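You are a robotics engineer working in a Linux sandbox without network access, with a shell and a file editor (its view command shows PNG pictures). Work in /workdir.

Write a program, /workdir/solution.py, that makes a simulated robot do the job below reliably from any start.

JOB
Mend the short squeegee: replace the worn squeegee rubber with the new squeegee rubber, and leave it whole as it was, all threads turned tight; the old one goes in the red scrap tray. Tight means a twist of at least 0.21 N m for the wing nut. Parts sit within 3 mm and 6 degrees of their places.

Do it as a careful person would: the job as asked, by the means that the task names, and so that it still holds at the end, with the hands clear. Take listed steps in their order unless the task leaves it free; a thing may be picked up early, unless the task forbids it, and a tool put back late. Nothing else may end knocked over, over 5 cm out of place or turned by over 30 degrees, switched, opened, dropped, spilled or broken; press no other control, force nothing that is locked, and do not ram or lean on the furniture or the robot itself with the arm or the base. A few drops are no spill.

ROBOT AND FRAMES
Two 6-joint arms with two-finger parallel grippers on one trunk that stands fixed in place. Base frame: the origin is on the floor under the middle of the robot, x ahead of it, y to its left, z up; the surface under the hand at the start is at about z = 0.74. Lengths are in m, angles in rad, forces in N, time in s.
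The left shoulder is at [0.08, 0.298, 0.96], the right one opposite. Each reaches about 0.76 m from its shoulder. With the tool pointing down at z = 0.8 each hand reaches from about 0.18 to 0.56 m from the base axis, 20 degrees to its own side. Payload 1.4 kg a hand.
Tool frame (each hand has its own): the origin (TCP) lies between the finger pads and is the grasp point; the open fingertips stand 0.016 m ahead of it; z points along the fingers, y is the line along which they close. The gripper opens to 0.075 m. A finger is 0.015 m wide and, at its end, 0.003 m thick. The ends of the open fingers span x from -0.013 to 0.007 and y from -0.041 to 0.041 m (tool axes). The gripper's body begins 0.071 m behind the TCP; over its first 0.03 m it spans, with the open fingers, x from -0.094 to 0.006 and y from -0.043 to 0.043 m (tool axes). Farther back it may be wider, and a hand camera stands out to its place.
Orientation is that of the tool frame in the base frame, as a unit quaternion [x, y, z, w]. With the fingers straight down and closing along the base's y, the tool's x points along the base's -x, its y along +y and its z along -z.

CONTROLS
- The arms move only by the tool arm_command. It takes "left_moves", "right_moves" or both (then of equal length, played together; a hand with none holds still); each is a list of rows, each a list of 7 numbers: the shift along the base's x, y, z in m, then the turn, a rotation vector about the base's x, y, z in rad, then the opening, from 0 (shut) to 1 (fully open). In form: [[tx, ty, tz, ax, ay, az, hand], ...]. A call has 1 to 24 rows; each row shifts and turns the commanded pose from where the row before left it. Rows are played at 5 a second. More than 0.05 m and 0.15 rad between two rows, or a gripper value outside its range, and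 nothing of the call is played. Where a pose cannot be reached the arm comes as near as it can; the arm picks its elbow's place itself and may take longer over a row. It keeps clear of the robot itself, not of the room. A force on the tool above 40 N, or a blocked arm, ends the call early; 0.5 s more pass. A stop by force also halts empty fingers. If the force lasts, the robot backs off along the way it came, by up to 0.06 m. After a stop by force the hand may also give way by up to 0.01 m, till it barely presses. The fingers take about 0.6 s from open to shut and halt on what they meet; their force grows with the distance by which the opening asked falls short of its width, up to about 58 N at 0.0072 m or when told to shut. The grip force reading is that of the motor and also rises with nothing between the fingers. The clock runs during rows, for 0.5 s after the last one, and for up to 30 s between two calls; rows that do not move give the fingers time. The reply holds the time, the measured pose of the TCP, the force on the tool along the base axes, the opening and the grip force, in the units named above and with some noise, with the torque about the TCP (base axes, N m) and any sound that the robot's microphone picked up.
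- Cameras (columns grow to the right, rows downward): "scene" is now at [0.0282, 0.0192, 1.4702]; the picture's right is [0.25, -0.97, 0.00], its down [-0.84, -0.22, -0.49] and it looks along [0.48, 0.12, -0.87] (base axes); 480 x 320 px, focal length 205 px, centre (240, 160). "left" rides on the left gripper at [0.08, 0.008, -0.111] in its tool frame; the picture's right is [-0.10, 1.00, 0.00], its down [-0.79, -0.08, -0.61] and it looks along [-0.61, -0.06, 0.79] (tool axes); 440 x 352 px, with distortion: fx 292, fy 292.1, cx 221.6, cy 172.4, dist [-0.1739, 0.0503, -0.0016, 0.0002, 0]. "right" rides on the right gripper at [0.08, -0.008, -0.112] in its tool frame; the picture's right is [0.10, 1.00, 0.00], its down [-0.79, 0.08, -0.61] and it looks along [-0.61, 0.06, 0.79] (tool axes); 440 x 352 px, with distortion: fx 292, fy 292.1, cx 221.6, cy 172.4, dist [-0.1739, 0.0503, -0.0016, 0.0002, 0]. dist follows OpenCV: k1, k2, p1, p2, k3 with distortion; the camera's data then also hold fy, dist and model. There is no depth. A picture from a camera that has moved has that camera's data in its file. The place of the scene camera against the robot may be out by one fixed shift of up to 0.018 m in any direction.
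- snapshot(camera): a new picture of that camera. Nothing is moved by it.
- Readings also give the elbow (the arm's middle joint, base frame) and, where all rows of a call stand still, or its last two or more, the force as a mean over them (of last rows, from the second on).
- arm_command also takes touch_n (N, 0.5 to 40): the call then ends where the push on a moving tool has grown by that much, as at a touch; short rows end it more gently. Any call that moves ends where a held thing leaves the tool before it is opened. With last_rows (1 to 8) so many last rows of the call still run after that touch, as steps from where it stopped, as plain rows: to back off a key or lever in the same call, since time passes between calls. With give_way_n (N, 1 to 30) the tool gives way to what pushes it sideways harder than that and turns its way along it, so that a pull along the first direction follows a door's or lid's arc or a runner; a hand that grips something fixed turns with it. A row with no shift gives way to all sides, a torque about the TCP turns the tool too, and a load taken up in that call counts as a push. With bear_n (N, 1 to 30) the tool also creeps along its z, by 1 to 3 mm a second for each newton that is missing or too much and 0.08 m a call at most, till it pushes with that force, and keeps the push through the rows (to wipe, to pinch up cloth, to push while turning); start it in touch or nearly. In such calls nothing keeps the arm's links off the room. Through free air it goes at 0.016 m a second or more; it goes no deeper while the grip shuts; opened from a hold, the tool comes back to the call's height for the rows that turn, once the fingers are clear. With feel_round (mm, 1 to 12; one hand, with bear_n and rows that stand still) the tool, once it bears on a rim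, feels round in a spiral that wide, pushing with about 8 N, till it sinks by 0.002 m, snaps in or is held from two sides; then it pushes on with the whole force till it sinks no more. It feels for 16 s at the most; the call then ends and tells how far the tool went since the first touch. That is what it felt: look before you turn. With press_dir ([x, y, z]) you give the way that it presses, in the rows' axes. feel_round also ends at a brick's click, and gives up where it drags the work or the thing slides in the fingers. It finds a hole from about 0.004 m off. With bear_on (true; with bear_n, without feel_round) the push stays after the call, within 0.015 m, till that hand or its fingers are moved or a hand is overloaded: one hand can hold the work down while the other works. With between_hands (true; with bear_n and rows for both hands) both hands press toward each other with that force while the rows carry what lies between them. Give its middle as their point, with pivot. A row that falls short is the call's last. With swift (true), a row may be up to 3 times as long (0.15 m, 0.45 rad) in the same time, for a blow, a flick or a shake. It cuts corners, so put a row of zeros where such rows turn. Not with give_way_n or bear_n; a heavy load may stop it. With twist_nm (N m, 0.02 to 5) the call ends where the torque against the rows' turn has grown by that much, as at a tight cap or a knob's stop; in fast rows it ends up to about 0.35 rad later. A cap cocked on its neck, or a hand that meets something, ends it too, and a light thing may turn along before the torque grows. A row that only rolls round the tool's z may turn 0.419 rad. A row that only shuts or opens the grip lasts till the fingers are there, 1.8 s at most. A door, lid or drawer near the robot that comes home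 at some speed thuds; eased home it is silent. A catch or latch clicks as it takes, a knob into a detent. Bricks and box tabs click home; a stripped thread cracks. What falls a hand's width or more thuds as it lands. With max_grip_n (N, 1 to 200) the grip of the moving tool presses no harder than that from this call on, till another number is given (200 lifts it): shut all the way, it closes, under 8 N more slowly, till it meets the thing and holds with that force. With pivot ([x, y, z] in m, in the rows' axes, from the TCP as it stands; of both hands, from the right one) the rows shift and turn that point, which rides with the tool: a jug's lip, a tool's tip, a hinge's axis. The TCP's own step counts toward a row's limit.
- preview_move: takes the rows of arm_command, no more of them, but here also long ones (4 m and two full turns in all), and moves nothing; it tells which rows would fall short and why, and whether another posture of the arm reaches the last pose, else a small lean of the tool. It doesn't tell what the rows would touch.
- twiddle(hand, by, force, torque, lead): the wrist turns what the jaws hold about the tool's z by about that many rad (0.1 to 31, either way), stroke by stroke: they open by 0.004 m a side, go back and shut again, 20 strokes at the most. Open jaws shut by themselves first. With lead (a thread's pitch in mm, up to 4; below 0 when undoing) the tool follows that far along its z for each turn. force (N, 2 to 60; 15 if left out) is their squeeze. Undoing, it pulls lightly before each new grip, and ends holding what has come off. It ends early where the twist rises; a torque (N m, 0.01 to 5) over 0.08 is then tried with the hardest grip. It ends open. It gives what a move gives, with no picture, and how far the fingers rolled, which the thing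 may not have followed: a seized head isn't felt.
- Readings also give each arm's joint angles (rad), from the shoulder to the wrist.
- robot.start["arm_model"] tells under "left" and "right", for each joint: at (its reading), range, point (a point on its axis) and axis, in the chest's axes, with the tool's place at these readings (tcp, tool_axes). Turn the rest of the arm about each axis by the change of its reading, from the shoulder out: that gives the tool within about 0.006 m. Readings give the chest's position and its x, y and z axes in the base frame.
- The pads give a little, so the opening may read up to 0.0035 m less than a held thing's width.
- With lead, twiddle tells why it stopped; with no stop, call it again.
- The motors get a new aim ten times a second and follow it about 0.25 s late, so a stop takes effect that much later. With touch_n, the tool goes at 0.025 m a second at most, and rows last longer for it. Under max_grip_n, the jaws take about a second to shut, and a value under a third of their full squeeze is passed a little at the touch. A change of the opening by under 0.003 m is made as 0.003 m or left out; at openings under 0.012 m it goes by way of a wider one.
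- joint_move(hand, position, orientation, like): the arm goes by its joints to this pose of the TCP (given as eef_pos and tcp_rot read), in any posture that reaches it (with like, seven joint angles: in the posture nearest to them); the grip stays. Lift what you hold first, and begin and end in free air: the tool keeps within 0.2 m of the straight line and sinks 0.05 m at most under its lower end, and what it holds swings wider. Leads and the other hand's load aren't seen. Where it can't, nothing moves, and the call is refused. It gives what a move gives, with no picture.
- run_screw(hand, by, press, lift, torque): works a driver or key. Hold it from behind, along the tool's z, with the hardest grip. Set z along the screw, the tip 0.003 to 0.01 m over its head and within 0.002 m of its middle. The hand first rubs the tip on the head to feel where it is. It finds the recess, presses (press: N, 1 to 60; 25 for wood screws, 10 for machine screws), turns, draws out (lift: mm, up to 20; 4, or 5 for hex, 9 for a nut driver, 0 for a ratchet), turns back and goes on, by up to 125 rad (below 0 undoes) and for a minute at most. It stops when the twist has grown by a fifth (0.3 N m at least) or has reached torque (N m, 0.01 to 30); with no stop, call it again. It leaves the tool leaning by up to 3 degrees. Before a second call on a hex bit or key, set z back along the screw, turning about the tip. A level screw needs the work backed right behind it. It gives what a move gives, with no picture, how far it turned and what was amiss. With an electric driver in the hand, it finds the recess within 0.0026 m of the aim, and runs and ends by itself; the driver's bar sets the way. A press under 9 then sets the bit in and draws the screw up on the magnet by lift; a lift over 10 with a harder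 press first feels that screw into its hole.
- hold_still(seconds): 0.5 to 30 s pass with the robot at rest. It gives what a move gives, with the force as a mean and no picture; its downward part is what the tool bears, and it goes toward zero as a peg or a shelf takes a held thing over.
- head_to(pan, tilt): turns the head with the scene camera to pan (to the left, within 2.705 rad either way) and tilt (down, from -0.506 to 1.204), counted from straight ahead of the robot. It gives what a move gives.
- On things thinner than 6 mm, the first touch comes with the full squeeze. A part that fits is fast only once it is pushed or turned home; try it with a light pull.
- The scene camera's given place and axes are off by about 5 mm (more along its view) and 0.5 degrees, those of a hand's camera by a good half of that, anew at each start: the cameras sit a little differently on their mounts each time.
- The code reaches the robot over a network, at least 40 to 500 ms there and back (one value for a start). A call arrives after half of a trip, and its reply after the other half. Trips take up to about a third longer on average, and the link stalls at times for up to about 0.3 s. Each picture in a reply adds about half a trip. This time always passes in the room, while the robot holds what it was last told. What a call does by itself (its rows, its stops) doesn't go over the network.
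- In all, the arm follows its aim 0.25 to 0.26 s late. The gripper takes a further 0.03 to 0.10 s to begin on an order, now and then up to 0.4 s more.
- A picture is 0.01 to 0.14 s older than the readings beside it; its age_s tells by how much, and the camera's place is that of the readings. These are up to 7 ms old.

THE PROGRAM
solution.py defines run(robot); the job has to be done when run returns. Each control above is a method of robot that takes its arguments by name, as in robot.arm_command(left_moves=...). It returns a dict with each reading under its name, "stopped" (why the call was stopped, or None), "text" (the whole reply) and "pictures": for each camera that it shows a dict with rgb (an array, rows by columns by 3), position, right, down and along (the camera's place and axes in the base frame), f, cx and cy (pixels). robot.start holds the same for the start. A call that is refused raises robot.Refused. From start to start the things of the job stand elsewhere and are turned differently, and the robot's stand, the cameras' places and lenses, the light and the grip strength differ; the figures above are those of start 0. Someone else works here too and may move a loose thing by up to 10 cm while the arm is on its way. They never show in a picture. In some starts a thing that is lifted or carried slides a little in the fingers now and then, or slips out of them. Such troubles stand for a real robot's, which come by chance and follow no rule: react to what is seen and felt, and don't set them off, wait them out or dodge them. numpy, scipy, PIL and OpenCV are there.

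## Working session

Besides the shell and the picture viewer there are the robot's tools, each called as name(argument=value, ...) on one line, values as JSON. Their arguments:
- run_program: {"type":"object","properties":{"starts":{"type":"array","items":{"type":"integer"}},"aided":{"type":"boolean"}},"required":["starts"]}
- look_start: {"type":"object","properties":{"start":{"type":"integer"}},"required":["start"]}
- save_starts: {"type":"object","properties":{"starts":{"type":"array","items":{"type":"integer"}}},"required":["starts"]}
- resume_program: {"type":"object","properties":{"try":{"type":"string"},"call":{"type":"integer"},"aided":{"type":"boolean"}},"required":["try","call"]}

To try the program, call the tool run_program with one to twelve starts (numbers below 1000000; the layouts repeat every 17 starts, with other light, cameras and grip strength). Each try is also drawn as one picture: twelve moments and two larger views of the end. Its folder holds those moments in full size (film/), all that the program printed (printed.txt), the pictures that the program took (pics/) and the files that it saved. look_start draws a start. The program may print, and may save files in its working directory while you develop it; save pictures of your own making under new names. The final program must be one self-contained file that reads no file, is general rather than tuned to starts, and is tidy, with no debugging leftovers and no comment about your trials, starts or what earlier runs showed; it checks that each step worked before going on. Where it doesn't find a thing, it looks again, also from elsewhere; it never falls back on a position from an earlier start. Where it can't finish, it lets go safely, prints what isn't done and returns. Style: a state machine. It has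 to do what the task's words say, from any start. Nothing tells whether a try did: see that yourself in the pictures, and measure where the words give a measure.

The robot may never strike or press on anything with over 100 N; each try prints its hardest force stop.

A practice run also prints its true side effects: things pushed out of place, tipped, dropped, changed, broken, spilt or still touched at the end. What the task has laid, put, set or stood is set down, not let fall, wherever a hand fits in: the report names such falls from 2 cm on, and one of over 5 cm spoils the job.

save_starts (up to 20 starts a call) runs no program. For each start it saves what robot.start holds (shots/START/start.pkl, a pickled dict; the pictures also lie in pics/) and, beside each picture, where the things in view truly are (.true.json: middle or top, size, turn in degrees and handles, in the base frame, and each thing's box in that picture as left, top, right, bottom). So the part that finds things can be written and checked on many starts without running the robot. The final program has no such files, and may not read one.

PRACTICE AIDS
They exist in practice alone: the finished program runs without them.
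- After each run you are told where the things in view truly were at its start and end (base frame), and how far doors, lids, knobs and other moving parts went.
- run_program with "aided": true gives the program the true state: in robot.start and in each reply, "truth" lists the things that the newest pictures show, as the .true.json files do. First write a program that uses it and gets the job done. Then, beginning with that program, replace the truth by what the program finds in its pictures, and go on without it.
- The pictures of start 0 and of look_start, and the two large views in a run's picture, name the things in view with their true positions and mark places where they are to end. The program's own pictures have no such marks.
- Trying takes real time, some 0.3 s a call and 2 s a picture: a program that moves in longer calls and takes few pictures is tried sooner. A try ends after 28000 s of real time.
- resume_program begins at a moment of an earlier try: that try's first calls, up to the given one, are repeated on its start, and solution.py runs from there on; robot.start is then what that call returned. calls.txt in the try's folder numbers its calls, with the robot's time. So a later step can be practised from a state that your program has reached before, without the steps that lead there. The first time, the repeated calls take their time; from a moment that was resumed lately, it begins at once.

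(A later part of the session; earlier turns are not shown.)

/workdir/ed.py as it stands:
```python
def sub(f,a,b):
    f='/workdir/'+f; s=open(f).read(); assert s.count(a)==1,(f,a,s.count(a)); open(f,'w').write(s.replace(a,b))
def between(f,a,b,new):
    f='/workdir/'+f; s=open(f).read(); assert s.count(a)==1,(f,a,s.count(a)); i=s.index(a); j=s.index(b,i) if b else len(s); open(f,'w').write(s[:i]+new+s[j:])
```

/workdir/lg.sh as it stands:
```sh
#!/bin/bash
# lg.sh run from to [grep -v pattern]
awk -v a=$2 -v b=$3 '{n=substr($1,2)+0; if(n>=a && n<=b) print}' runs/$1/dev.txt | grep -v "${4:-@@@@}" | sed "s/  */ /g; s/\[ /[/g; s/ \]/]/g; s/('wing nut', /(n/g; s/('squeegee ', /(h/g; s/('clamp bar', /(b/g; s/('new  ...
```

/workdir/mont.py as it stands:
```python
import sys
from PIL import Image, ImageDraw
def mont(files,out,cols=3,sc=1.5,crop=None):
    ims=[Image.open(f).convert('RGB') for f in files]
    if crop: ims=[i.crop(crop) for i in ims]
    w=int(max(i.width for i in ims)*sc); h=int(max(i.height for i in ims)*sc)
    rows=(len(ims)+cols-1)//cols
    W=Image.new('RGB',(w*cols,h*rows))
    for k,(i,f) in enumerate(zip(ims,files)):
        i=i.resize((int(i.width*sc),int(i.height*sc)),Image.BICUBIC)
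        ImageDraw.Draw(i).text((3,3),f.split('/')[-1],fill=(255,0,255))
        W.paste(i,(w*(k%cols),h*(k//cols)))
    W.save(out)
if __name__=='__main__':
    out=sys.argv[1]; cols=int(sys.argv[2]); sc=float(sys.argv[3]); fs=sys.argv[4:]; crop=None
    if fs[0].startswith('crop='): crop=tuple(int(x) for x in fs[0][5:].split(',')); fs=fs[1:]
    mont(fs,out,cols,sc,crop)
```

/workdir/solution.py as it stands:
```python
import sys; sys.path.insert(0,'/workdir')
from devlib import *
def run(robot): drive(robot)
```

```bash
cd /workdir && W=210 ./lg.sh 034_start18 685 775 | head -70; ls runs/034_start18/pics | grep png | sort -n | awk -F_ '$1>685 && $1<745' | tr '\n' ' '
```

```text
[687] look l [-3.17 44.01 68.91] miss [3.17 0.99 1.09 0.05 -0.56 0.72] F [4.5 -3.2 -0.7] w 0.0749 [(n[281,121,758],62,0),(n[356,16,781],116,0)]
[689] look l [1.91 47.48 69.43] miss [-1.91 -2.48 0.57 -0.5 0.46 -1.87] F [-3.3 2.2 -0.4] w 0.0749 [(n[281,121,758],62,0),(n[356,16,781],116,0)]
[689] studs (1,): [0.59 0.73] -0.00 fit 0.61
[692] look l [-76.35 60.02 41.82] miss [2.22 1.13 -1.82 0.39 -0.17 -0.27] F [-0.5 0. 2.4] w 0.0304 [(n[280,173,758],48,0),(n[356,16,781],116,0)]
[695] look l [-73.92 63.15 97.93] miss [-0.2 -2.01 2.07 -0.84 0.33 -1.81] F [0.9 -0.9 -3.1] w 0.0749 [(n[280,173,758],48,0),(n[356,16,781],116,0)]
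[697] look l [-81.95 100.34 100.42] miss [1.95 -0.34 -0.42 -0.65 -0.11 -0.87] F [3. -2.2 -0.4] w 0.0749 [(n[280,173,758],48,0),(n[356,16,781],116,0)]
[700] look l [-78.03 115.17 47.81] miss [0.06 -1.02 -1.81 -0.63 0.24 -0.81] F [-0.7 -1.3 2.4] w 0.03 [(n[280,173,758],48,0),(n[356,16,781],116,0)]
[702] look l [-73.14 115.71 30.79] miss [0.55 -0.08 0.21 -0.33 0.05 0.55] F [-0.91 0.38 1.72] w 0.03 [(n[280,173,758],48,0),(n[356,16,781],116,0)]
[704] look l [-72.05 116.71 8.68] miss [-0.11 -0.88 0.32 -0.03 -0.01 -0.87] F [-0.26 -0.41 1.92] w 0.03 [(n[280,173,758],48,0),(n[356,16,781],116,0)]
[705] put the wing nuts back: the grip missed the wing nut
[708] === STATE fit_nut 1 clock 1082.9 pics 116 real 1856
[711] look l [-1.35 42.47 70.62] miss [1.35 2.53 -0.62 0.65 0.01 0.68] F [-4.3 2.4 -0.6] w 0.0749 [(n[281,171,758],49,0),(n[356,16,781],116,0)]
[713] look l [2.73 46.85 71.1] miss [-2.73 -1.85 -1.1 -0.35 0.62 -2.] F [-1.5 1.2 1.] w 0.0749 [(n[281,171,758],49,0),(n[356,16,781],116,0)]
[713] studs (1,): [0.31 0.59] -0.00 fit 0.64
[716] look l [-71.64 117.77 47.9] miss [0.1 -1.09 -1.9 -0.71 0.05 -1.] F [0.2 -1.5 1.5] w 0.0296 [(n[281,171,758],49,0),(n[356,16,781],116,0)]
[718] look l [-69.53 115.8 30.92] miss [-1.6 -1.7 0.08 -0.18 0.56 0.14] F [0.37 0.66 2.14] w 0.0296 [(n[281,171,758],49,0),(n[356,16,781],116,0)]
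[720] look l [-70.94 114.36 9.53] miss [0.06 0.04 -0.53 -0.24 0.08 -0.8] F [0.16 0.94 2.34] w 0.0296 [(n[281,171,758],49,0),(n[356,16,781],116,0)]
[722] look l [-71.12 113.43 9.13] miss [0.24 0.97 -0.13 -0.13 -0.19 -0.55] F [-1.31 0.61 4.35] w 0.011 [(n[282,171,759],30,1),(n[356,16,781],117,0)]
[722] take [-0. -0.01 0. 0. 0. 0.] 0.10869252755775216
[723] STOP stopped in row 2 (left hand): the force on the tool passed its limit at 56 N (the readings are from after the stop); the commanded pose is now the measured one clock: 1100.3 left_eef_pos: [0.2831,0.1
[725] put the wing nuts back: the left arm was stopped: stopped in row 2 (left hand): the force on the tool passed its limit at 56 N (the readings are from after the stop); the commanded pose is now the measure
[731] === STATE fit_nut 1 clock 1110.2 pics 122 real 1892
[735] look l [-1.72 45.38 51.69] miss [3.21 -0.49 -1.56 0.88 -0.23 0.13] F [-0.3 0.45 1.74] w 0.0027 [(n[356,104,799],149,7),(n[356,16,781],117,0)]
[735] follow nut [-1.1 0.7 -0. -9.6 -15.4 0.2] 0.00 0.05
[735] over studs [-3.22 0.45 48.55 -0.11 0.93 148.07] [-0.3 0.45 1.74]
[737] look l [-1.11 45.81 47.21] miss [2.61 -0.91 -0.08 0.46 -0.38 0.08] F [-3.38 2.43 1.99] w 0.0027 [(n[357,104,795],149,7),(n[356,16,781],117,0)]
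[737] follow nut [0.6 -0.3 -0. -9.7 -15.6 0.1] 0.03 0.03
[737] over studs [-2.62 0.9 44.09 0.24 0.45 148.12] [-3.38 2.43 1.99]
[739] look l [-0.94 45.67 47.15] miss [2.43 -0.78 -3.52 0.03 -0.76 0.08] F [-4.19 3.03 10.57] w 0.0027 [(n[357,104,795],149,6),(n[356,16,781],117,0)]
[739] follow nut [0.6 -0.4 -0. -10.3 -16.6 0.1] 0.02 0.03
[739] over studs [-2.47 0.79 44.03 0.9 0.03 148.12] [-4.19 3.03 10.57]
[741] look l [-1.61 46.1 46.49] miss [3.1 -1.21 -5.86 -0.05 -0.83 0.04] F [-1.76 1.68 22.37] w 0.0027 [(n[356,105,795],149,10),(n[356,16,781],117,0)]
[741] follow nut [0. 0. 0. -2.8 -4.4 0.] 0.02 0.02
[741] over studs [-3.14 1.22 43.38 1.01 -0.05 148.15] [-1.76 1.68 22.37]
[743] STOP stopped in row 3 (left hand): the force on the tool passed its limit at 42 N (the readings are from after the stop); the commanded pose is now the measured one clock: 1123.1 left_eef_pos: [0.3474,0.1
[745] put the wing nuts back: the left arm was stopped: stopped in row 3 (left hand): the force on the tool passed its limit at 42 N (the readings are from after the stop); the commanded pose is now the measure
[746] === STATE fit_nut 1 clock 1126.1 pics 126 real 1926
[752] look l [2.58 44.76 49.32] miss [-1.09 0.13 0.81 -0.24 -0.05 -0.] F [0.68 -0.18 0.86] w 0.0027 [(n[360,103,798],149,11),(n[356,15,781],117,0)]
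[752] follow nut [0. 0. 0. -2.8 -4.4 -0.] 0.02 0.02
[752] over studs [1.1 -0.11 46.19 0.08 -0.59 148.2] [0.68 -0.18 0.86]
[754] look l [1.86 45.21 47.38] miss [-0.37 -0.31 -0.25 -0.25 -0.03 -0.] F [0.09 0.25 2.3] w 0.0027 [(n[360,104,796],149,11),(n[356,15,781],117,0)]
[754] follow nut [0. -0. -0. -2.9 -4.7 -0.] 0.01 0.01
[754] over studs [0.37 0.34 44.25 0.05 -0.6 148.2] [0.09 0.25 2.3]
[756] look l [1.75 45.21 46.83] miss [-0.26 -0.31 -3.2 -0.16 0.19 -0.01] F [2.51 -1.35 10.86] w 0.0027 [(n[360,104,796],149,11),(n[356,15,781],117,0)]
[756] follow nut [0. -0. 0. -2.9 -4.7 -0.] 0.00 0.01
[756] over studs [0.28 0.33 43.69 -0.26 -0.57 148.21] [2.51 -1.35 10.86]
[758] look l [1.83 45.1 46.79] miss [-0.34 -0.21 -6.16 -0.22 0.29 0.05] F [0.38 0.4 20.25] w 0.0027 [(n[360,104,795],149,11),(n[356,15,781],117,0)]
[758] follow nut [5. -3.1 0. 14.3 22.9 0.3] 0.00 0.00
[758] over studs [0.36 0.23 43.66 -0.38 -0.68 148.15] [0.38 0.4 20.25]
[767] look l [3.25 44.03 46.8] miss [-1.76 0.86 3.33 0.21 0.82 0.05] F [0.27 0.01 15.23] w 0.0027 [(n[361,102,796],149,12),(n[356,15,781],117,0)]
[767] follow nut [0. 0. 0. -2.8 -4.4 -0.] 0.02 0.02
[767] over studs [1.82 -0.86 43.65 -1.22 -0.32 148.14] [0.27 0.01 15.23]
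[769] look l [3.41 43.9 46.82] miss [-1.92 1. 0.31 0.1 0.65 0.04] F [-3.24 1.99 15.46] w 0.0027 [(n[361,102,796],149,11),(n[356,15,781],117,0)]
[769] follow nut [0.6 -0.3 0. -8. -12.9 -0.1] 0.02 0.02
[769] over studs [1.96 -0.99 43.68 -0.96 -0.4 148.16] [-3.24 1.99 15.46]
[771] look l [3.44 43.83 46.8] miss [-1.95 1.06 -3.17 0.28 0.91 0.04] F [0.33 -0.15 22.49] w 0.0027 [(n[361,102,796],149,12),(n[356,15,781],117,0)]
[771] follow nut [0. 0. 0. -2.8 -4.4 -0.] 0.01 0.02
[771] over studs [2.01 -1.07 43.65 -1.36 -0.26 148.16] [0.33 -0.15 22.49]
[772] STOP stopped in row 3 (left hand): the force on the tool passed its limit at 40 N (the readings are from after the stop); the commanded pose is now the measured one clock: 1150.7 left_eef_pos: [0.3548,0.1
[774] put the wing nuts back: the left arm was stopped: stopped in row 3 (left hand): the force on the tool passed its limit at 40 N (the readings are from after the stop); the commanded pose is now the measure
[775] === STATE fit_nut 1 clock 1153.7 pics 133 real 2000
688_left.png 691_left.png 735_left.png 739_left.png 742_left.png 744_left.png 
```

```bash
cd /workdir && ls runs/034_start18/pics | grep png | sort -n | awk -F_ '$1>735 && $1<800' | tr '\n' ' '; p=runs/034_start18/pics; fs=$(ls $p | grep png | sort -n | awk -F_ -v p=$p '$1>744 && $1<790 {print p"/"$0}' | head -12); python mont.py my/m.png 4 1.0 $fs
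```

```text
739_left.png 742_left.png 744_left.png 747_left.png 750_left.png 752_left.png 755_left.png 758_left.png 760_left.png 767_left.png 769_left.png 772_left.png 774_left.png 776_left.png 778_left.png 791_left.png 793_left.png 795_left.png 797_left.png 
```

View /workdir/my/m.png

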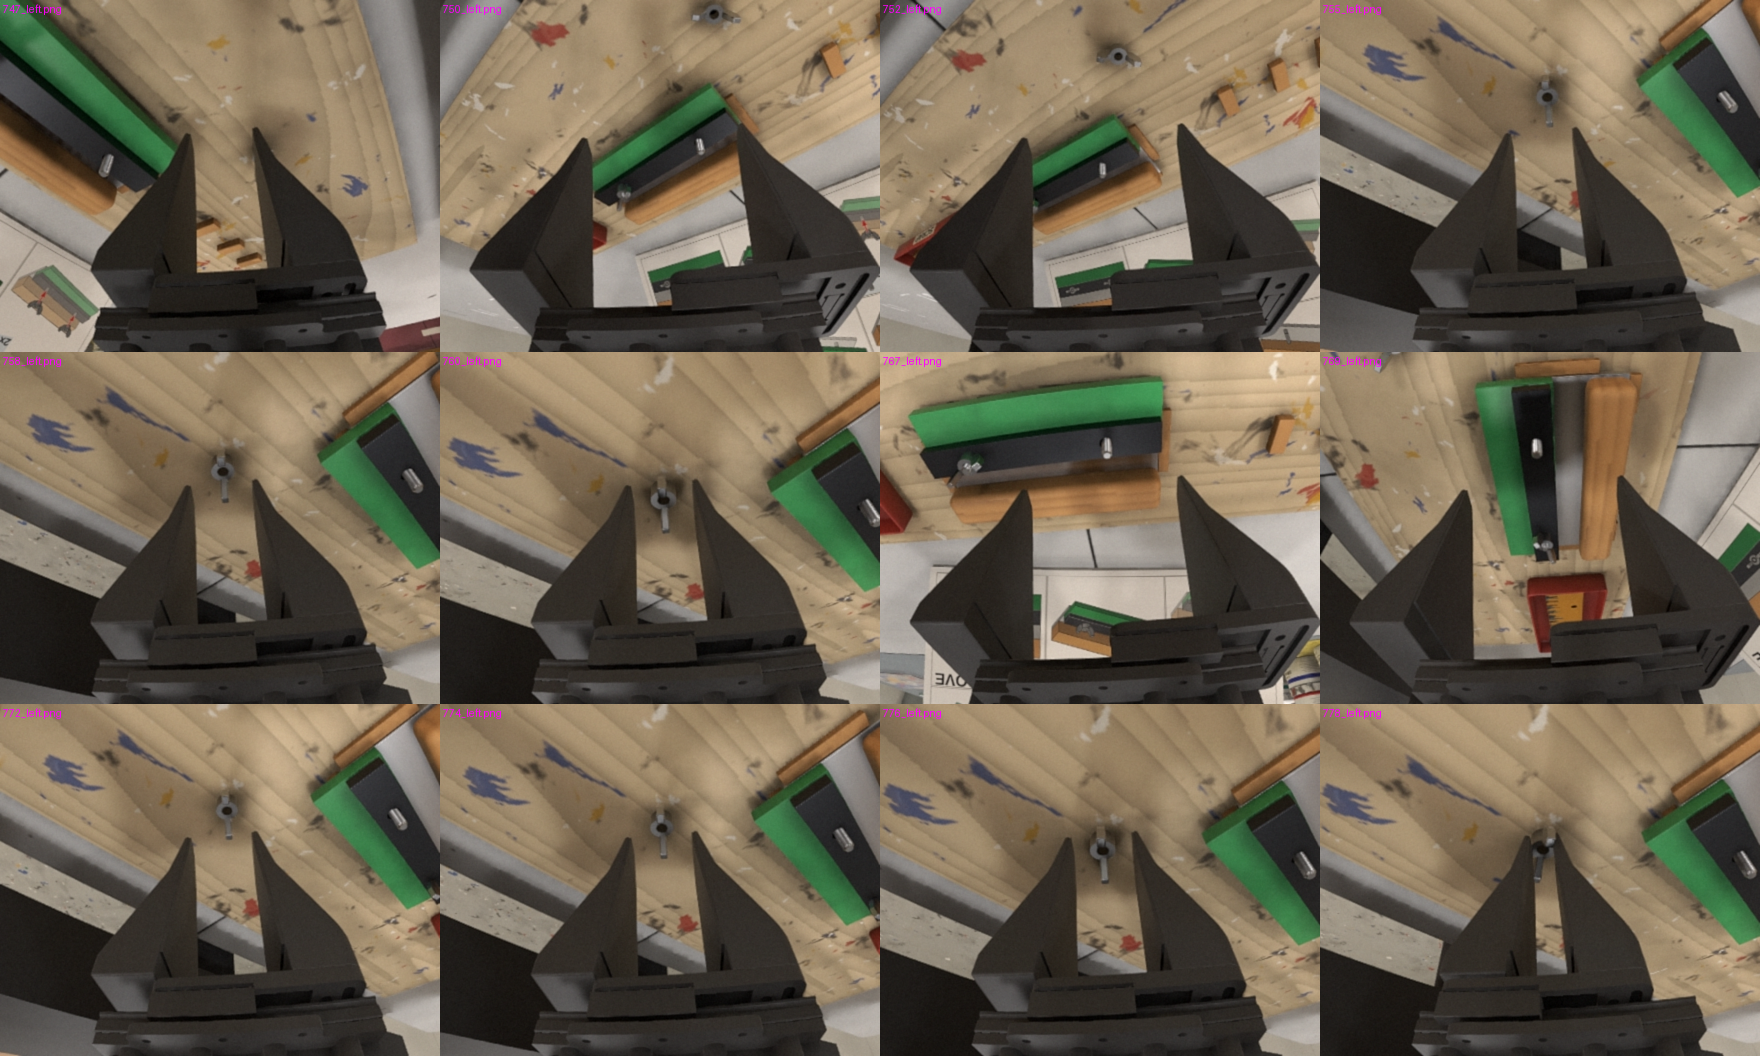

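```bash
cd /workdir && W=250 ./lg.sh 034_start23 825 878 | head -30; echo; W=210 ./lg.sh 034_start27 425 500 "over studs" | head -50
```

```text
[833] stroke 3 [-1.3 0.8 -1.6] [-0.1 -0.5 0.3] 1 trim [-0.7 0. -2.7 -0. -0.2 0.1] F 11.7 32:0.05 31:0.02 34:0.13 25:0.44 tight
[842] tighten the wing nuts: the left arm was stopped: out of reach
[843] === STATE tighten_nut 1 clock 1420.1 pics 122 real 2371
[848] look l [-1.68 40.97 44.88] miss [1.98 4.7 1.62 0.54 -0.02 1.53] F [-6.1 2. -0.1] w 0.0433 [(n[456,105,781],147,0),(n[455,15,781],130,0)]
[852] look l [2.32 44.92 44.76] miss [-2.02 0.75 1.74 0.09 0.44 -0.54] F [-3.43 1.88 1.37] w 0.0433 [(n[456,105,781],147,0),(n[455,15,781],130,0)]
[852] nut 1: [0.6 45.23 22.75] -34 fit 0.41 drag [0.09 0.06 0.06]
[855] look l [-1.86 42.47 35.14] miss [2.46 2.76 1.36 0.37 -0.17 1.24] F [-0.9 0.4 2.1] w 0.0433 [(n[456,105,781],147,0),(n[455,15,781],130,0)]
[856] stroke 0 [0.9 0.3 0.8] [0.9 0.3 0.8] 0 trim [1.7 0.1 1. 0.1 -0.2 0.6] F 17.8 10:0.10 20:0.55 tight
[865] look l [-0.96 43.73 40.67] miss [1.55 1.5 5.83 0.23 -0.24 0.71] F [-1.3 0.1 -2.9] w 0.0433 [(n[456,105,781],138,0),(n[455,15,781],130,0)]
[869] look l [2.43 47.82 41.56] miss [-1.83 -2.59 4.94 -0.47 0.4 -1.15] F [1.24 -0.2 -0.9] w 0.0433 [(n[456,105,781],138,0),(n[455,15,781],130,0)]
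[869] nut 1: [0.58 45.14 22.53] -43 fit 0.41 drag [0.07 0.09 0.04]
[869] === STATE inspect 1 clock 1453.4 pics 127 real 2417
[872] look l [1.72 0.04 97.22] miss [-1.25 -1.34 2.78 0.36 0.12 1.1] F [-6.5 4.3 -0.4] w 0.075 [(n[456,105,781],138,0),(n[455,15,781],130,0)]
[875] look r [18.8 -246.83 101.71] miss [0.16 0.87 -1.71 -0.32 0.28 -0.04] F [-7.3 -2. 0.2] w 0.075 [(n[456,105,781],138,0),(n[455,15,781],130,0)]
[877] look r [29.9 -244.19 102.32] miss [0.43 -0.8 -2.32 -0.4 0.39 -0.33] F [-7.4 -1.1 -0.8] w 0.075 [(n[456,105,781],138,0),(n[455,15,781],130,0)]
[877] inspect [-0.12 -1.06 0.47 0.42 1.3 -0.75]
[878] done: the new rubber is clamped,both wing nuts are tight,and the worn rubber is in the scrap tray
[878] === END done clock 1466.9 pics 130 real 2431 {('tighten_nut',1): 1}

[427] short of seat 0.009705744737942015 [-0.66 0.25 9.96] [-0.12 -0.64 -4.21]
[432] short of seat 0.010108193987963605 [-3.9 2.77 5.88] [0.8 -0.92 -4.4]
[437] short of seat 0.010099296465504934 [-2.73 1.72 5.38] [1.36 -0.3 -3.99]
[442] short of seat 0.010391141851207202 [2.29 -1.91 8.38] [1.44 -0.15 -4.29]
[447] short of seat 0.010210181511820338 [-2.94 1.91 5.71] [0.8 -1.02 -3.82]
[455] look l [-12.65 19.71 24.41] miss [0.22 -1.34 5.1 -0.12 -0.22 -0.13] F [3.2 -3.5 -2.3] w 0.0551 [(new[444,10,763],-90,11),(h[479,10,767],-90,0)]
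[455] new rubber True [0.9 0.08 5.82 0.15 -11.07 -0.09]
[455] fit the new rubber: the new rubber does not lie on its seat
[456] === STATE fit_new -1 clock 787.8 pics 66 real 1372
[459] look l [-2.17 -3.81 71.13] miss [2.17 3.81 -1.13 0.23 -0.13 1.52] F [-7.6 5.5 0.7] w 0.075 [(new[444,10,763],-90,11),(h[479,10,767],-90,0)]
[461] look l [2.65 1.71 68.27] miss [-2.65 -1.71 1.73 -0.56 0.32 -0.54] F [0.4 0.4 -0.7] w 0.075 [(new[444,10,763],-90,11),(h[479,10,767],-90,0)]
[461] studs (-1,1): [-0.02 0.] -0.18 fit 0.33
[464] look l [-12.35 19.47 41.93] miss [1.21 -1.32 -2.31 -0.93 -0.08 -0.1] F [0.6 -0.2 1.9] w 0.061 [(new[444,10,763],-90,11),(h[479,10,767],-90,0)]
[466] look l [-11.9 18.38 24.08] miss [0.63 -0.43 0.37 -0.4 -0.11 0.08] F [-1.28 0.64 1.65] w 0.061 [(new[444,10,763],-90,11),(h[479,10,767],-90,0)]
[468] look l [-11.01 17.51 12.16] miss [-0.3 0.42 -0.15 -0.26 -0.19 0.06] F [-4.31 2.76 1.25] w 0.061 [(new[444,10,763],-90,11),(h[479,10,767],-90,0)]
[470] look l [-11.37 17.54 11.5] miss [0.05 0.39 0.5 -0.35 -0.25 0.21] F [-1.54 0.3 2.16] w 0.0449 [(new[444,10,763],-90,11),(h[479,10,767],-90,0)]
[479] look l [-59.38 21.35 45.94] miss [7.5 -3.64 3.21 -0.48 -1.49 0.67] F [5.2 -3.9 -3.8] w 0.0449 [(new[396,13,797],-91,9),(h[432,13,800],-91,2)]
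[479] follow new rubber [0.1 -0. -0.7 -0.1 0. -0.] 0.49 0.50
[485] look l [-17.5 19.31 51.28] miss [5.62 -1.72 -1.42 -0.57 -1.01 -0.26] F [-1.75 1.24 -1.38] w 0.0449 [(new[438,11,802],-90,10),(h[473,11,805],-90,1)]
[485] follow new rubber [0.1 0. -0.5 0.4 0. 0.1] 0.49 0.49
[487] look l [-13.43 18.98 48.3] miss [1.55 -1.4 -1.08 -0.76 -0.47 0.17] F [-3.35 1.73 -1.69] w 0.0449 [(new[442,11,799],-90,10),(h[477,11,802],-90,1)]
[487] follow new rubber [-0.1 -0. 0.5 -0.2 0. -0.] 0.49 0.50
[489] look l [-12.22 17.95 40.61] miss [0.34 -0.36 2.65 -0.3 -0.16 0.23] F [1.11 -0.91 -2.21] w 0.0449 [(new[443,10,791],-90,11),(h[478,10,795],-90,0)]
[489] follow new rubber [-0. -0. 0.1 -0.1 0. -0.] 0.50 0.50
[491] look l [-11.54 17.61 41.19] miss [-0.34 -0.02 -0.98 -0.16 -0. 0.26] F [-6.4 4.16 -2.93] w 0.0449 [(new[443,10,792],-90,11),(h[479,9,795],-90,0)]
[491] follow new rubber [0. 0. -0.1 0.1 -0. 0.] 0.49 0.49
```

```bash
cd /workdir && python - <<'E'
import re,glob,numpy as np
for f in sorted(glob.glob('runs/034_*/dev.txt')+glob.glob('runs/025_*/dev.txt')):
    t=open(f).read()
    tk=[float(x) for x in re.findall(r'take \[.*?\] ([\d.e-]+)',t)]
    fo=re.findall(r'follow nut \[(.*?)\] ([\d.-]+) ([\d.-]+)',t)
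    a=np.array([[float(v) for v in x[0].split()]+[float(x[1]),float(x[2])] for x in fo]) if fo else np.zeros((1,8))
    print(f[5:16],np.round(tk,2),'follow min',a[:,6].min(),'max gain',(a[:,7]-a[:,6]).max().round(2),'n',len(a))
E
```

```text
025_start1/ [0.18 0.2  0.16 0.2 ] follow min 0.12 max gain 0.06 n 10
025_start10 [0.3  0.25] follow min 0.21 max gain 0.04 n 2
025_start11 [0.28 0.25] follow min 0.17 max gain 0.01 n 2
025_start12 [0.28 0.25 0.18 0.13] follow min 0.1 max gain 0.05 n 10
025_start14 [0.19 0.32 0.23 0.21] follow min 0.17 max gain 0.06 n 10
025_start2/ [0.26 0.25 0.17 0.17] follow min 0.12 max gain 0.01 n 10
025_start26 [0.24 0.07] follow min 0.13 max gain 0.08 n 2
025_start4/ [0.27 0.07 0.05 0.11] follow min 0.04 max gain 0.07 n 14
025_start6/ [0.2  0.25 0.16] follow min 0.23 max gain 0.03 n 6
025_start7/ [0.26 0.3  0.18 0.24] follow min 0.16 max gain 0.02 n 10
025_start8/ [0.2  0.18 0.23 0.19] follow min 0.11 max gain 0.05 n 10
025_start9/ [0.25 0.17] follow min 0.25 max gain 0.0 n 2
034_start13 [0.15 0.37 0.22 0.26] follow min 0.23 max gain 0.1 n 10
034_start15 [0.16 0.27 0.1  0.25] follow min 0.09 max gain 0.06 n 10
034_start16 [0.21 0.3  0.26 0.2 ] follow min 0.15 max gain 0.05 n 10
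034_start17 [0.25 0.31 0.17 0.23] follow min 0.16 max gain 0.02 n 14
034_start18 [0.14 0.19 0.21 0.11] follow min 0.0 max gain 0.15 n 74
034_start22 [0.24 0.26 0.2  0.25] follow min 0.08 max gain 0.07 n 10
034_start23 [0.29 0.31 0.15 0.2 ] follow min 0.1 max gain 0.02 n 18
034_start24 [0.22 0.25 0.18 0.23] follow min 0.15 max gain 0.03 n 10
034_start25 [0.24 0.1  0.23 0.23] follow min 0.1 max gain 0.07 n 10
034_start27 [0.25 0.32 0.14 0.19] follow min 0.17 max gain 0.03 n 14
034_start28 [0.33 0.32 0.21 0.25] follow min 0.13 max gain 0.04 n 10
034_start43 [0.28 0.19 0.28 0.21] follow min 0.18 max gain 0.04 n 18
```

```bash
cd /workdir && W=200 ./lg.sh 034_start27 385 427 | head -40; W=200 ./lg.sh 034_start27 492 530 | head -30; ls runs/034_start27/pics | grep png | sort -n | awk -F_ '$1>440 && $1<560' | tr '\n' ' '
```

```text
[388] look l [-1.28 -1.16 71.51] miss [1.28 1.16 -1.51 0.43 -0.28 1.24] F [-8.5 6.2 -0.3] w 0.0745 [(new[470,245,761],-90,0),(h[479,10,767],-90,0)]
[390] look l [3.28 1.68 68.56] miss [-3.28 -1.68 1.44 -0.53 0.43 -0.55] F [3.6 -2.2 0.] w 0.0745 [(new[470,245,761],-90,0),(h[479,10,767],-90,0)]
[390] studs (-1,1): [-0.22 0.04] -0.09 fit 0.34
[393] look l [14.85 255.99 41.11] miss [-0.58 -1.92 -2.96 -0.35 0.04 -0.2] F [-0.4 -0.5 3.3] w 0.0605 [(new[470,245,761],-90,0),(h[479,10,767],-90,0)]
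[395] look l [14.47 256.01 23.71] miss [0.04 -0.94 -0.36 -0.36 0.09 0.01] F [-0.85 0.17 1.91] w 0.0605 [(new[470,245,761],-90,0),(h[479,10,767],-90,0)]
[397] look l [15.32 254.33 11.95] miss [-0.73 0.93 -0.22 0.08 -0.12 0.19] F [-0.16 -0.15 1.95] w 0.0605 [(new[470,245,761],-90,0),(h[479,10,767],-90,0)]
[399] look l [15.39 254.29 11.] miss [-0.8 0.97 0.74 0.07 -0.31 0.27] F [-4.82 0.17 1.33] w 0.044 [(new[470,245,762],-90,0),(h[479,10,767],-90,0)]
[407] look l [-52.9 16.77 50.66] miss [1.19 0.94 -0.66 0.36 0.13 1.] F [-5.3 3.8 0.] w 0.044 [(new[402,9,801],-91,1),(h[479,10,767],-90,0)]
[407] follow new rubber [-0. 0. 0.1 -0. 0. 0.] 0.72 0.72
[412] look l [-15.1 17.35 52.08] miss [3.39 0.28 -2.16 -0.33 -0.44 0.03] F [-2.81 1.69 0.55] w 0.044 [(new[440,9,802],-90,0),(h[479,10,767],-90,0)]
[412] follow new rubber [0. 0. 0. 0. -0. -0.] 0.70 0.70
[412] over studs [-3.4 -0.27 49.06 0.37 0.13 -0.03] [-2.81 1.69 0.55]
[414] look l [-13.58 17.9 46.71] miss [1.87 -0.26 0.17 -0.43 -0.52 0.03] F [-6.6 4.05 -0.02] w 0.044 [(new[442,10,797],-90,0),(h[479,10,767],-90,0)]
[414] follow new rubber [0. 0. 0. 0. -0. 0.] 0.71 0.71
[414] over studs [-1.89 0.28 43.65 0.43 0.21 -0.03] [-6.6 4.05 -0.02]
[416] look l [-10.91 17.74 42.93] miss [-0.8 -0.11 0.45 -0.11 0.01 0.16] F [-0.13 -0.63 0.06] w 0.044 [(new[444,10,793],-90,1),(h[479,10,767],-90,0)]
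[416] follow new rubber [-0. 0. 0.1 0.1 -0. 0.] 0.71 0.71
[416] over studs [0.76 0.09 40.13 0.19 -0.31 -0.16] [-0.13 -0.63 0.06]
[418] look l [-10.02 17.24 41.63] miss [-1.69 0.39 -1.33 -0.08 0.26 0.2] F [-0.65 0.17 1.24] w 0.044 [(new[445,9,792],-90,1),(h[479,10,767],-90,0)]
[418] follow new rubber [0. -0. 0. 0. -0. -0.] 0.71 0.71
[418] over studs [1.66 -0.43 38.91 0.08 -0.56 -0.2] [-0.65 0.17 1.24]
[427] short of seat 0.009705744737942015 [-0.66 0.25 9.96] [-0.12 -0.64 -4.21]
[501] short of seat 0.006813030454236559 [-2.63 1.92 5.16] [-0.06 1.05 -4.31]
[508] short of seat 0.0015174713646156582 [-5.44 3.64 3.43] [0.34 -0.67 -1.52]
[511] look l [-11.63 18.32 18.56] miss [-0.59 -0.07 2.2 0.19 0.31 -0.12] F [-1.7 1.2 -0.6] w 0.0559 [(new[443,10,759],-90,7),(h[479,10,767],-90,0)]
[511] new rubber True [0.49 1.12 2.22 0.49 -6.87 0.07]
[511] === STATE fit_bar -1 clock 855.0 pics 78 real 1482
[514] look l [-1.18 -3.46 70.73] miss [1.18 3.46 -0.73 0.42 -0.14 1.86] F [0.2 -1.1 1.5] w 0.075 [(new[443,10,759],-90,7),(b[326,10,753],-90,0),(h[479,10,767],-90,0)]
[516] look l [3.09 1.25 69.83] miss [-3.09 -1.25 0.17 -0.72 0.48 -0.62] F [3.8 -1.9 0.9] w 0.075 [(new[443,10,759],-90,7),(b[326,10,753],-90,0),(h[479,10,767],-90,0)]
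[516] studs (-1,1): [-0.41 0.02] -0.02 fit 0.55
[519] look l [-131.65 17.3 29.47] miss [2.03 0.51 -0.66 -0.09 -0.32 1.34] F [-0.7 -0.4 3.5] w 0.0379 [(new[443,10,759],-90,7),(b[326,10,753],-90,0),(h[479,10,767],-90,0)]
[521] look l [-130.07 17.84 13.12] miss [0.56 0.19 0.25 -0.02 0.02 0.57] F [-0.53 -0.32 2.5] w 0.0379 [(new[443,10,759],-90,7),(b[326,10,753],-90,0),(h[479,10,767],-90,0)]
[523] look l [-129.76 17.58 2.53] miss [0.2 0.54 0.06 0.01 -0.01 0.44] F [-0.7 0.05 1.99] w 0.0379 [(new[443,10,759],-90,7),(b[326,10,753],-90,0),(h[479,10,767],-90,0)]
[525] look l [-130.51 17.93 2.23] miss [0.95 0.19 0.37 -0.04 -0.11 0.22] F [-1.44 1.15 3.97] w 0.0211 [(new[443,10,759],-90,7),(b[325,10,753],-90,0),(h[479,10,767],-90,0)]
442_left.png 444_left.png 446_left.png 454_left.png 459_left.png 462_left.png 464_left.png 466_left.png 504_left.png 508_left.png 510_left.png 513_left.png 515_left.png 517_left.png 519_left.png 529_left.png 535_left.png 537_left.png 539_left.png 541_left.png 
```

```bash
cd /workdir && ls runs/034_start27/*.pkl; head -c 900 shots/0/pics/000_scene.true.json 2>/dev/null || ls shots/0 shots/0/pics; echo; cat e5.py | head -60; grep -c "short of seat" runs/034_*/dev.txt
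```

```text
runs/034_start27/s_152.pkl
runs/034_start27/s_175.pkl
runs/034_start27/s_299.pkl
runs/034_start27/s_324.pkl
runs/034_start27/s_34.pkl
runs/034_start27/s_351.pkl
runs/034_start27/s_384.pkl
runs/034_start27/s_456.pkl
runs/034_start27/s_511.pkl
runs/034_start27/s_557.pkl
runs/034_start27/s_608.pkl
runs/034_start27/s_755.pkl
runs/034_start27/s_798.pkl
runs/034_start27/s_923.pkl
runs/034_start27/s_931.pkl
runs/034_start27/views.pkl
{"time_s": 0.0, "things": [{"name": "new squeegee rubber", "centre": [0.419, 0.345, 0.761], "size": [0.16, 0.045, 0.009], "yaw": -90.0, "tilt": 0, "foot_top_z": [0.757, 0.766], "box": [170, 138, 211, 157]}, {"name": "clamp bar", "centre": [0.405, 0.11, 0.768], "size": [0.16, 0.022, 0.008], "yaw": -90.0, "tilt": 0, "foot_top_z": [0.764, 0.772], "box": [225, 155, 267, 170]}, {"name": "wing nut", "centre": [0.405, 0.155, 0.781], "size": [0.032, 0.013, 0.019], "yaw": -90.0, "tilt": 0, "foot_top_z": [0.772, 0.791]}, {"name": "wing nut", "centre": [0.405, 0.065, 0.781], "size": [0.032, 0.013, 0.019], "yaw": -90.0, "tilt": 0, "foot_top_z": [0.772, 0.791]}, {"name": "worn squeegee rubber", "centre": [0.393, 0.11, 0.759], "size": [0.16, 0.045, 0.009], "yaw": -90.0, "tilt": 0, "foot_top_z": [0.755, 0.764], "box": [223, 161, 265, 176]}, {"name": "red scrap tray", "top": [0.425, -0.13, 0.753], "size
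from ed import *
between('src/g_job.py','''    def free_places(self, part):''','''    # -- taking''','''    def room(self, part, T):
        """The gap that is left between the open fingers round the part at T and the nearest other thing."""
        def spine(thing, F):
            if isinstance(thing, Nut):
                return F[None, :2, 3]
            return apply(F @ thing.middle, np.outer(np.linspace(-1, 1, 17), thing.half * (0, 1, 0)))[:, :2]

        others = [(spine(p, p.T), p.opening / 2) for p in (self.bar, self.old, self.new, self.tray, *self.nuts) if p is not part]
        others += [(spine(self.bar, frame((x, 0, 0))), 0.025) for x in (-RUBBER_HOLE_X, HANDLE_X)]
        return min(np.linalg.norm(spine(part, T)[:, None] - points, axis=-1).min() - half for points, half in others) - part.opening / 2

    def free_places(self, part):
        """Frames on the bare board before the squeegee, clear of the other parts, the handiest first."""
        if isinstance(part, Nut):
            wish, places = (-0.075, 0.06 * part.end), [frame((x, y, 0)) for x in (-0.075, -0.125) for y in np.arange(-0.18, 0.19, 0.03)]
        else:
            wish, places = (-0.13, 0.0), [frame((x - part.middle[0, 3], y, 0)) for x in (-0.13, -0.08) for y in np.arange(-0.24, 0.25, 0.04)]
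        return sorted((T for T in places if self.room(part, T) > 0.008), key=lambda T: np.linalg.norm(T[:2, 3] - wish))

''')
sub('src/a_base.py','''PLATE_TOP = 0.006
''','''PLATE_TOP = 0.006
HANDLE_X = 0.047
''')
sub('src/g_job.py','''            self.check(hand, hand.correct(pose, np.array([0.7, 0.7, 0.8]) / max(1, k / 4)))
        raise Trouble(f"the fingers did not get round the {part.name}")
''','''            if k > 1 and hand.force[2] > 12 and off[2] < -0.002:
                self.draw_clear(grip, part)
                return False
            self.check(hand, hand.correct(pose, np.array([0.7, 0.7, 0.8]) / max(1, k / 4)))
        raise Trouble(f"the fingers did not get round the {part.name}")

    def draw_clear(self, grip, part):
        """Makes room for the fingers: their tips press on a slab and draw it away from what it lies against."""
        hand, top = grip.hand, apply(part.T, (grip.point[0], 0, part.height))
        self.keep_place(hand)
        if isinstance(part, Nut) or np.linalg.norm(part.T[:2, 3]) < 0.004:
            raise Trouble(f"something bars the fingers' way to the {part.name}")
        ways = [0.025 * np.array([np.cos(a), np.sin(a), 0]) for a in np.arange(0, 360, 30) * DEG]
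        way = max((w for w in ways if BOARD_FRONT + 0.015 < (top + w)[0] < 0.13), key=lambda w: self.room(part, frame(w) @ part.T))
        self.travel(hand, np.r_[top + (0, 0, 0.018), hand.pose[3:]], 0.006)
        self.look(hand)
        self.lower(hand, np.r_[top, hand.pose[3:]])
        self.keep_place(hand)
        self.check(hand, hand.move(hand.shifted(z=-BEAR_DOWN), hand.shifted(*way[:2] * 1.2, -BEAR_DOWN), pace=0.003, rest=1))
        self.keep_place(hand)
        self.find(part)
''')
runs/034_start13/dev.txt:8
runs/034_start15/dev.txt:4
runs/034_start16/dev.txt:5
runs/034_start17/dev.txt:6
runs/034_start18/dev.txt:3
runs/034_start22/dev.txt:5
runs/034_start23/dev.txt:5
runs/034_start24/dev.txt:4
runs/034_start25/dev.txt:8
runs/034_start27/dev.txt:10
runs/034_start28/dev.txt:4
runs/034_start43/dev.txt:5
```

```bash
cd /workdir && for f in runs/034_*/dev.txt; do echo -n "${f:9:7}: "; grep "short of seat\|=== STATE fit_" $f | sed 's/.*=== STATE \(fit_[a-z]*\).*/| \1/; s/.*short of seat \([-0-9.e]*\) .*/\1/' | awk '{if($1=="|") printf " | %s", $2; else printf " %.1f",$1*1000}'; echo; done; for r in 029 030 031; do echo $r; cat runs/${r}_start14/solution.py | head -50; done
```

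```text
start13:  | fit_new 9.0 8.6 8.4 8.6 8.8 | fit_bar 1.1 | fit_nut 0.9 | fit_nut 0.8
start15:  | fit_new 2.7 | fit_bar 1.2 | fit_nut 1.1 | fit_nut 1.5
start16:  | fit_new 9.5 1.9 | fit_bar 1.5 | fit_nut 1.2 | fit_nut 1.1
start17:  | fit_new 9.4 10.1 1.7 | fit_bar 1.2 | fit_nut 1.4 | fit_nut 1.4
start18:  | fit_new | fit_new 1.0 | fit_bar 0.9 | fit_nut 1.0 | fit_nut | fit_nut | fit_nut | fit_nut | fit_nut | fit_nut | fit_nut | fit_nut
start22:  | fit_new 8.1 1.1 | fit_bar 1.2 | fit_nut 1.2 | fit_nut 1.1
start23:  | fit_new 8.9 1.6 | fit_bar 1.5 | fit_nut 1.2 | fit_nut 1.0
start24:  | fit_new 1.8 | fit_bar 1.1 | fit_nut 1.8 | fit_nut 1.2
start25:  | fit_new 4.5 5.2 5.4 5.2 5.3 | fit_bar 1.0 | fit_nut 1.4 | fit_nut 1.8
start27:  | fit_new 9.7 10.1 10.1 10.4 10.2 | fit_new 6.8 1.5 | fit_bar 0.8 | fit_nut 1.5 | fit_nut 0.8
start28:  | fit_new 1.7 | fit_bar 1.3 | fit_nut 1.4 | fit_nut 1.4
start43:  | fit_new 1.6 | fit_bar 19.8 0.3 | fit_nut 1.2 | fit_nut 1.5
029
import sys; sys.path.insert(0,'/workdir')
from devlib import *
def run(robot):
    robot=Spy(robot); job=load('/workdir/runs/025_start14/s_431.pkl',robot); h=job.hands[0]
    h.note(robot.start); h.aim=nudged(h.read,np.r_[0,0,-0.005,0,0,0]); job.look(h); h.take_pose(); job.keep_place(h)
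    for off in ((0,0),(0,-1.5),(0,1.5),(1.5,0),(-1.5,0),(1.2,1.2),(-1.2,-1.2),(1.2,-1.2),(-1.2,1.2),(0,0),(0,0)):
        goal=job.holder.stud(0)@frame((off[0]/1e3,off[1]/1e3,0))
        log('--',off,job.slide_home(h,job.pose_for(h,goal,PLATE_TOP-0.0015)))
        job.look(h); job.keep_place(h); job.rise(h,0.033)
030
import sys; sys.path.insert(0,'/workdir')
from devlib import *
def run(robot):
    robot=Spy(robot); job=load('/workdir/runs/025_start14/s_431.pkl',robot); h=job.hands[0]
    h.note(robot.start); h.aim=nudged(h.read,np.r_[0,0,-0.005,0,0,0]); job.look(h); h.take_pose(); job.keep_place(h)
    held=job.new.held.copy()
    offs=((0,-1.5),(0,1.5),(1.5,0),(-1.5,0),(1.2,1.2),(-1.2,1.2),(1.2,-1.2))
    for mode in ('push','open'):
      for off in offs:
        goal=job.holder.stud(0)@frame((off[0]/1e3,off[1]/1e3,0)); pose=job.pose_for(h,goal,PLATE_TOP-0.0015)
        s=job.lower(h,pose); log('--',mode,off,'%.1f'%(s*1e3),h.force)
        if s>0.005:
            if mode=='push':
                for k in range(7):
                    h.move(h.shifted(z=-0.0025),rest=2); s=h.where()[2,3]-pose[2]; log('    %.1f'%(s*1e3),h.force)
                    if s<0.005 or h.force[2]>30: break
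                job.look(h)
            else:
                job.keep_place(h); h.jaws(h.width+0.008); job.look(h); job.look(h)
                job.new.spot([job.look(h)],0.02); g=job.new.grips(h)
                p=job.pose_for(h,goal,job.new.T[2,3]); h.correct(p); h.correct(p); h.jaws(0); job.new.take(job.look(h))
        job.keep_place(h); job.rise(h,0.033); job.new.follow(job.look(h))
031
import sys; sys.path.insert(0,'/workdir')
from devlib import *
def run(robot):
    robot=Spy(robot); job=load('/workdir/runs/025_start14/s_431.pkl',robot); h=job.hands[0]
    h.note(robot.start); h.aim=nudged(h.read,np.r_[0,0,-0.005,0,0,0]); job.look(h); h.take_pose(); job.keep_place(h)
    offs=((0,-1.5),(0,1.5),(1.5,0),(-1.5,0),(1.2,1.2),(-1.2,1.2),(1.2,-1.2))*2
    for off in offs:
        goal=job.holder.stud(0)@frame((off[0]/1e3,off[1]/1e3,0)); pose=job.pose_for(h,goal,PLATE_TOP-0.0015)
        s=job.lower(h,pose); log('--',off,'%.1f'%(s*1e3),h.force)
        if s>0.005: job.slide_home(h,job.pose_for(h,job.holder.stud(0),PLATE_TOP-0.0015))
        job.keep_place(h); job.rise(h,0.033); job.new.follow(job.look(h))
```

```bash
cd /workdir && for r in 026_start14 027_start7 028_start7; do echo "## $r"; cat runs/$r/solution.py | cut -c1-220| head -30; done; grep -v "follow\|look" runs/030_start14/dev.txt | cut -c1-90 | head -60; ls runs/034_start27/pics | grep png | sort -n | awk -F_ '$1>425 && $1<445' | tr '\n' ' '
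```

```text
## 026_start14
import sys; sys.path.insert(0,'/workdir')
from devlib import *
def run(robot):
    r=robot.snapshot(camera='left'); log(r['truth']); 
    r=robot.snapshot(camera='scene'); log(r['truth']); log(r['text'])
## 027_start7
import sys; sys.path.insert(0,'/workdir')
from devlib import *
def run(robot):
    h=Hand(robot,'left')
    def mid(tag):
        # mean resting place after approaching from both sides
        out=[]
        for s in (1,-1):
            d=np.r_[0.01,0.01,0.01,0,0,0.1]*s
            h.note(robot.arm_command(left_moves=[np.r_[d,h.opening/FULL_OPEN].tolist(),np.r_[-d/2,h.opening/FULL_OPEN].tolist(),np.r_[-d/2,h.opening/FULL_OPEN].tolist()]+[[0]*6+[h.opening/FULL_OPEN]]*2))
            out.append(gap(h.read,h.aim)*U)
        log(tag,np.mean(out,0),'half',(out[0]-out[1])/2)
    h.move((0.38,0.15,0.12,0,LEAN),trim=np.zeros(6),rest=2); log(h.reply['text'])
    mid('start'); mid('again')
    for k in range(10):
        robot.arm_command(left_moves=[[0,0,0.00004,0,0,0,1]]*24)
    h.note(robot.arm_command(left_moves=[[0,0,-0.0096,0,0,0,1]]))
    mid('tiny rows')
    b=h.bearing(h.pose[:3])
    def P(a,z=0.12): return (0.38,0.15,z,b+a,LEAN)
    h.move(P(0)); mid('centre')
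    for k in range(6):
        h.move(P(-1.5),spin=0.33,rest=1); h.move(P(1.5),spin=0.33,rest=1)
    h.move(P(0)); mid('swings')
    for k in range(8):
        h.jaws(0.012,max_grip_n=22); h.move(P(0,0.112)); h.move(P(0,0.12)); h.jaws(0.043,max_grip_n=200)
    mid('jaws')
    for k in range(6):
        h.move(P(-1.5),spin=0.3,rest=1,twist_nm=0.4); h.move(P(1.5),spin=0.33,rest=1)
    h.move(P(0)); mid('twist swings')
## 028_start7
import sys; sys.path.insert(0,'/workdir')
from devlib import *
def run(robot):
    h=Hand(robot,'left')
    def mid(tag):
        out=[]
        for s in (1,-1,1,-1):
            d=np.r_[0.01,0.01,0.01,0,0,0.1]*s
            h.note(robot.arm_command(left_moves=[np.r_[d,h.opening/FULL_OPEN].tolist(),np.r_[-d/2,h.opening/FULL_OPEN].tolist(),np.r_[-d/2,h.opening/FULL_OPEN].tolist()]+[[0]*6+[h.opening/FULL_OPEN]]*2))
            out.append(gap(h.read,h.aim)*U)
        log(tag,np.mean(out,0))
    h.move((0.38,0.15,0.12,0,LEAN),trim=np.zeros(6),rest=2)
    mid('start')
    b=h.bearing(h.pose[:3])
    def P(a,z=0.12): return (0.38,0.15,z,b+a,LEAN)
    h.move(P(0)); mid('centre')
    for k in range(12):
        h.move(P(-1.5),spin=0.33,rest=1); h.move(P(1.5,0.1204),spin=0.14,rest=1)
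    h.move(P(0)); mid('swings')
    for k in range(6):
        s=(-1)**k
        rows=[[0,0,0.004*s,0,0,0.3*s*(k>1),1]]*5 if k>1 else [[0.003*s,0,0.004*s,0,0,0,1]]*8
        r=robot.arm_command(left_moves=rows,**({'twist_nm':0.02,'swift':True} if k>1 else {'touch_n':0.5})); h.note(r); h.aim=h.read; log(r['stopped'])
        h.note(robot.hold_still(seconds=0.5)); log('  later',gap(h.read,h.aim)*U)
        mid('  stop')
[433] -- push (0, -1.5) 10.9 [ 5.23 -4.02  6.62]
[434]     10.4 [ 4.55 -3.49  9.15]
[435]     9.8 [ 1.27 -0.81 10.47]
[436]     9.3 [-2.66  2.04 11.76]
[437]     8.8 [ 1.03 -1.06 15.96]
[438]     8.3 [-1.45  1.26 18.38]
[439]     7.5 [-5.22  4.57 20.13]
[440]     7.1 [-3.24  2.74 23.01]
[452] -- push (0, 1.5) 7.7 [ 3.53 -4.12 11.02]
[453]     7.1 [-3.39  1.02 12.22]
[454]     6.4 [ 1.38 -2.57 16.67]
[455]     5.9 [ 0.73 -2.22 19.24]
[456]     5.5 [-0.21 -1.69 21.25]
[457]     5.0 [-0.69 -0.88 23.56]
[458]     3.8 [-2.01  0.24 25.59]
[470] -- push (1.5, 0) 8.6 [-4.32  2.91  5.37]
[471]     8.3 [ 1.29 -1.63 10.23]
[472]     7.8 [-1.1   0.96 12.25]
[473]     7.1 [ 1.38 -1.65 16.28]
[474]     6.5 [-1.27  1.05 17.68]
[475]     6.1 [ 0.04 -0.29 20.84]
[476]     5.5 [-0.77  0.02 23.7 ]
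[477]     4.8 [-3.28  2.03 26.09]
[492] -- push (-1.5, 0) 1.4 [-0.16 -0.01  1.39]
[508] -- push (1.2, 1.2) 0.7 [-0.88  0.03  1.63]
[524] -- push (-1.2, 1.2) 0.6 [-4.16  3.75  1.22]
[538] -- push (1.2, -1.2) 8.3 [-7.64  7.09  6.31]
[539]     7.7 [-5.56  5.03  9.06]
[540]     7.2 [-2.66  2.46 12.16]
[541]     6.7 [-0.64  0.47 15.64]
[542]     6.1 [ 0.62 -0.21 19.25]
[543]     5.5 [-0.26  0.34 21.83]
[544]     5.0 [-0.93  0.71 24.14]
[555] -- open (0, -1.5) 7.8 [-6.96  5.32 10.26]
[574] -- open (0, 1.5) 7.4 [-2.89  1.72  7.47]
430_right.png 435_left.png 437_left.png 440_left.png 442_left.png 444_left.png 
```

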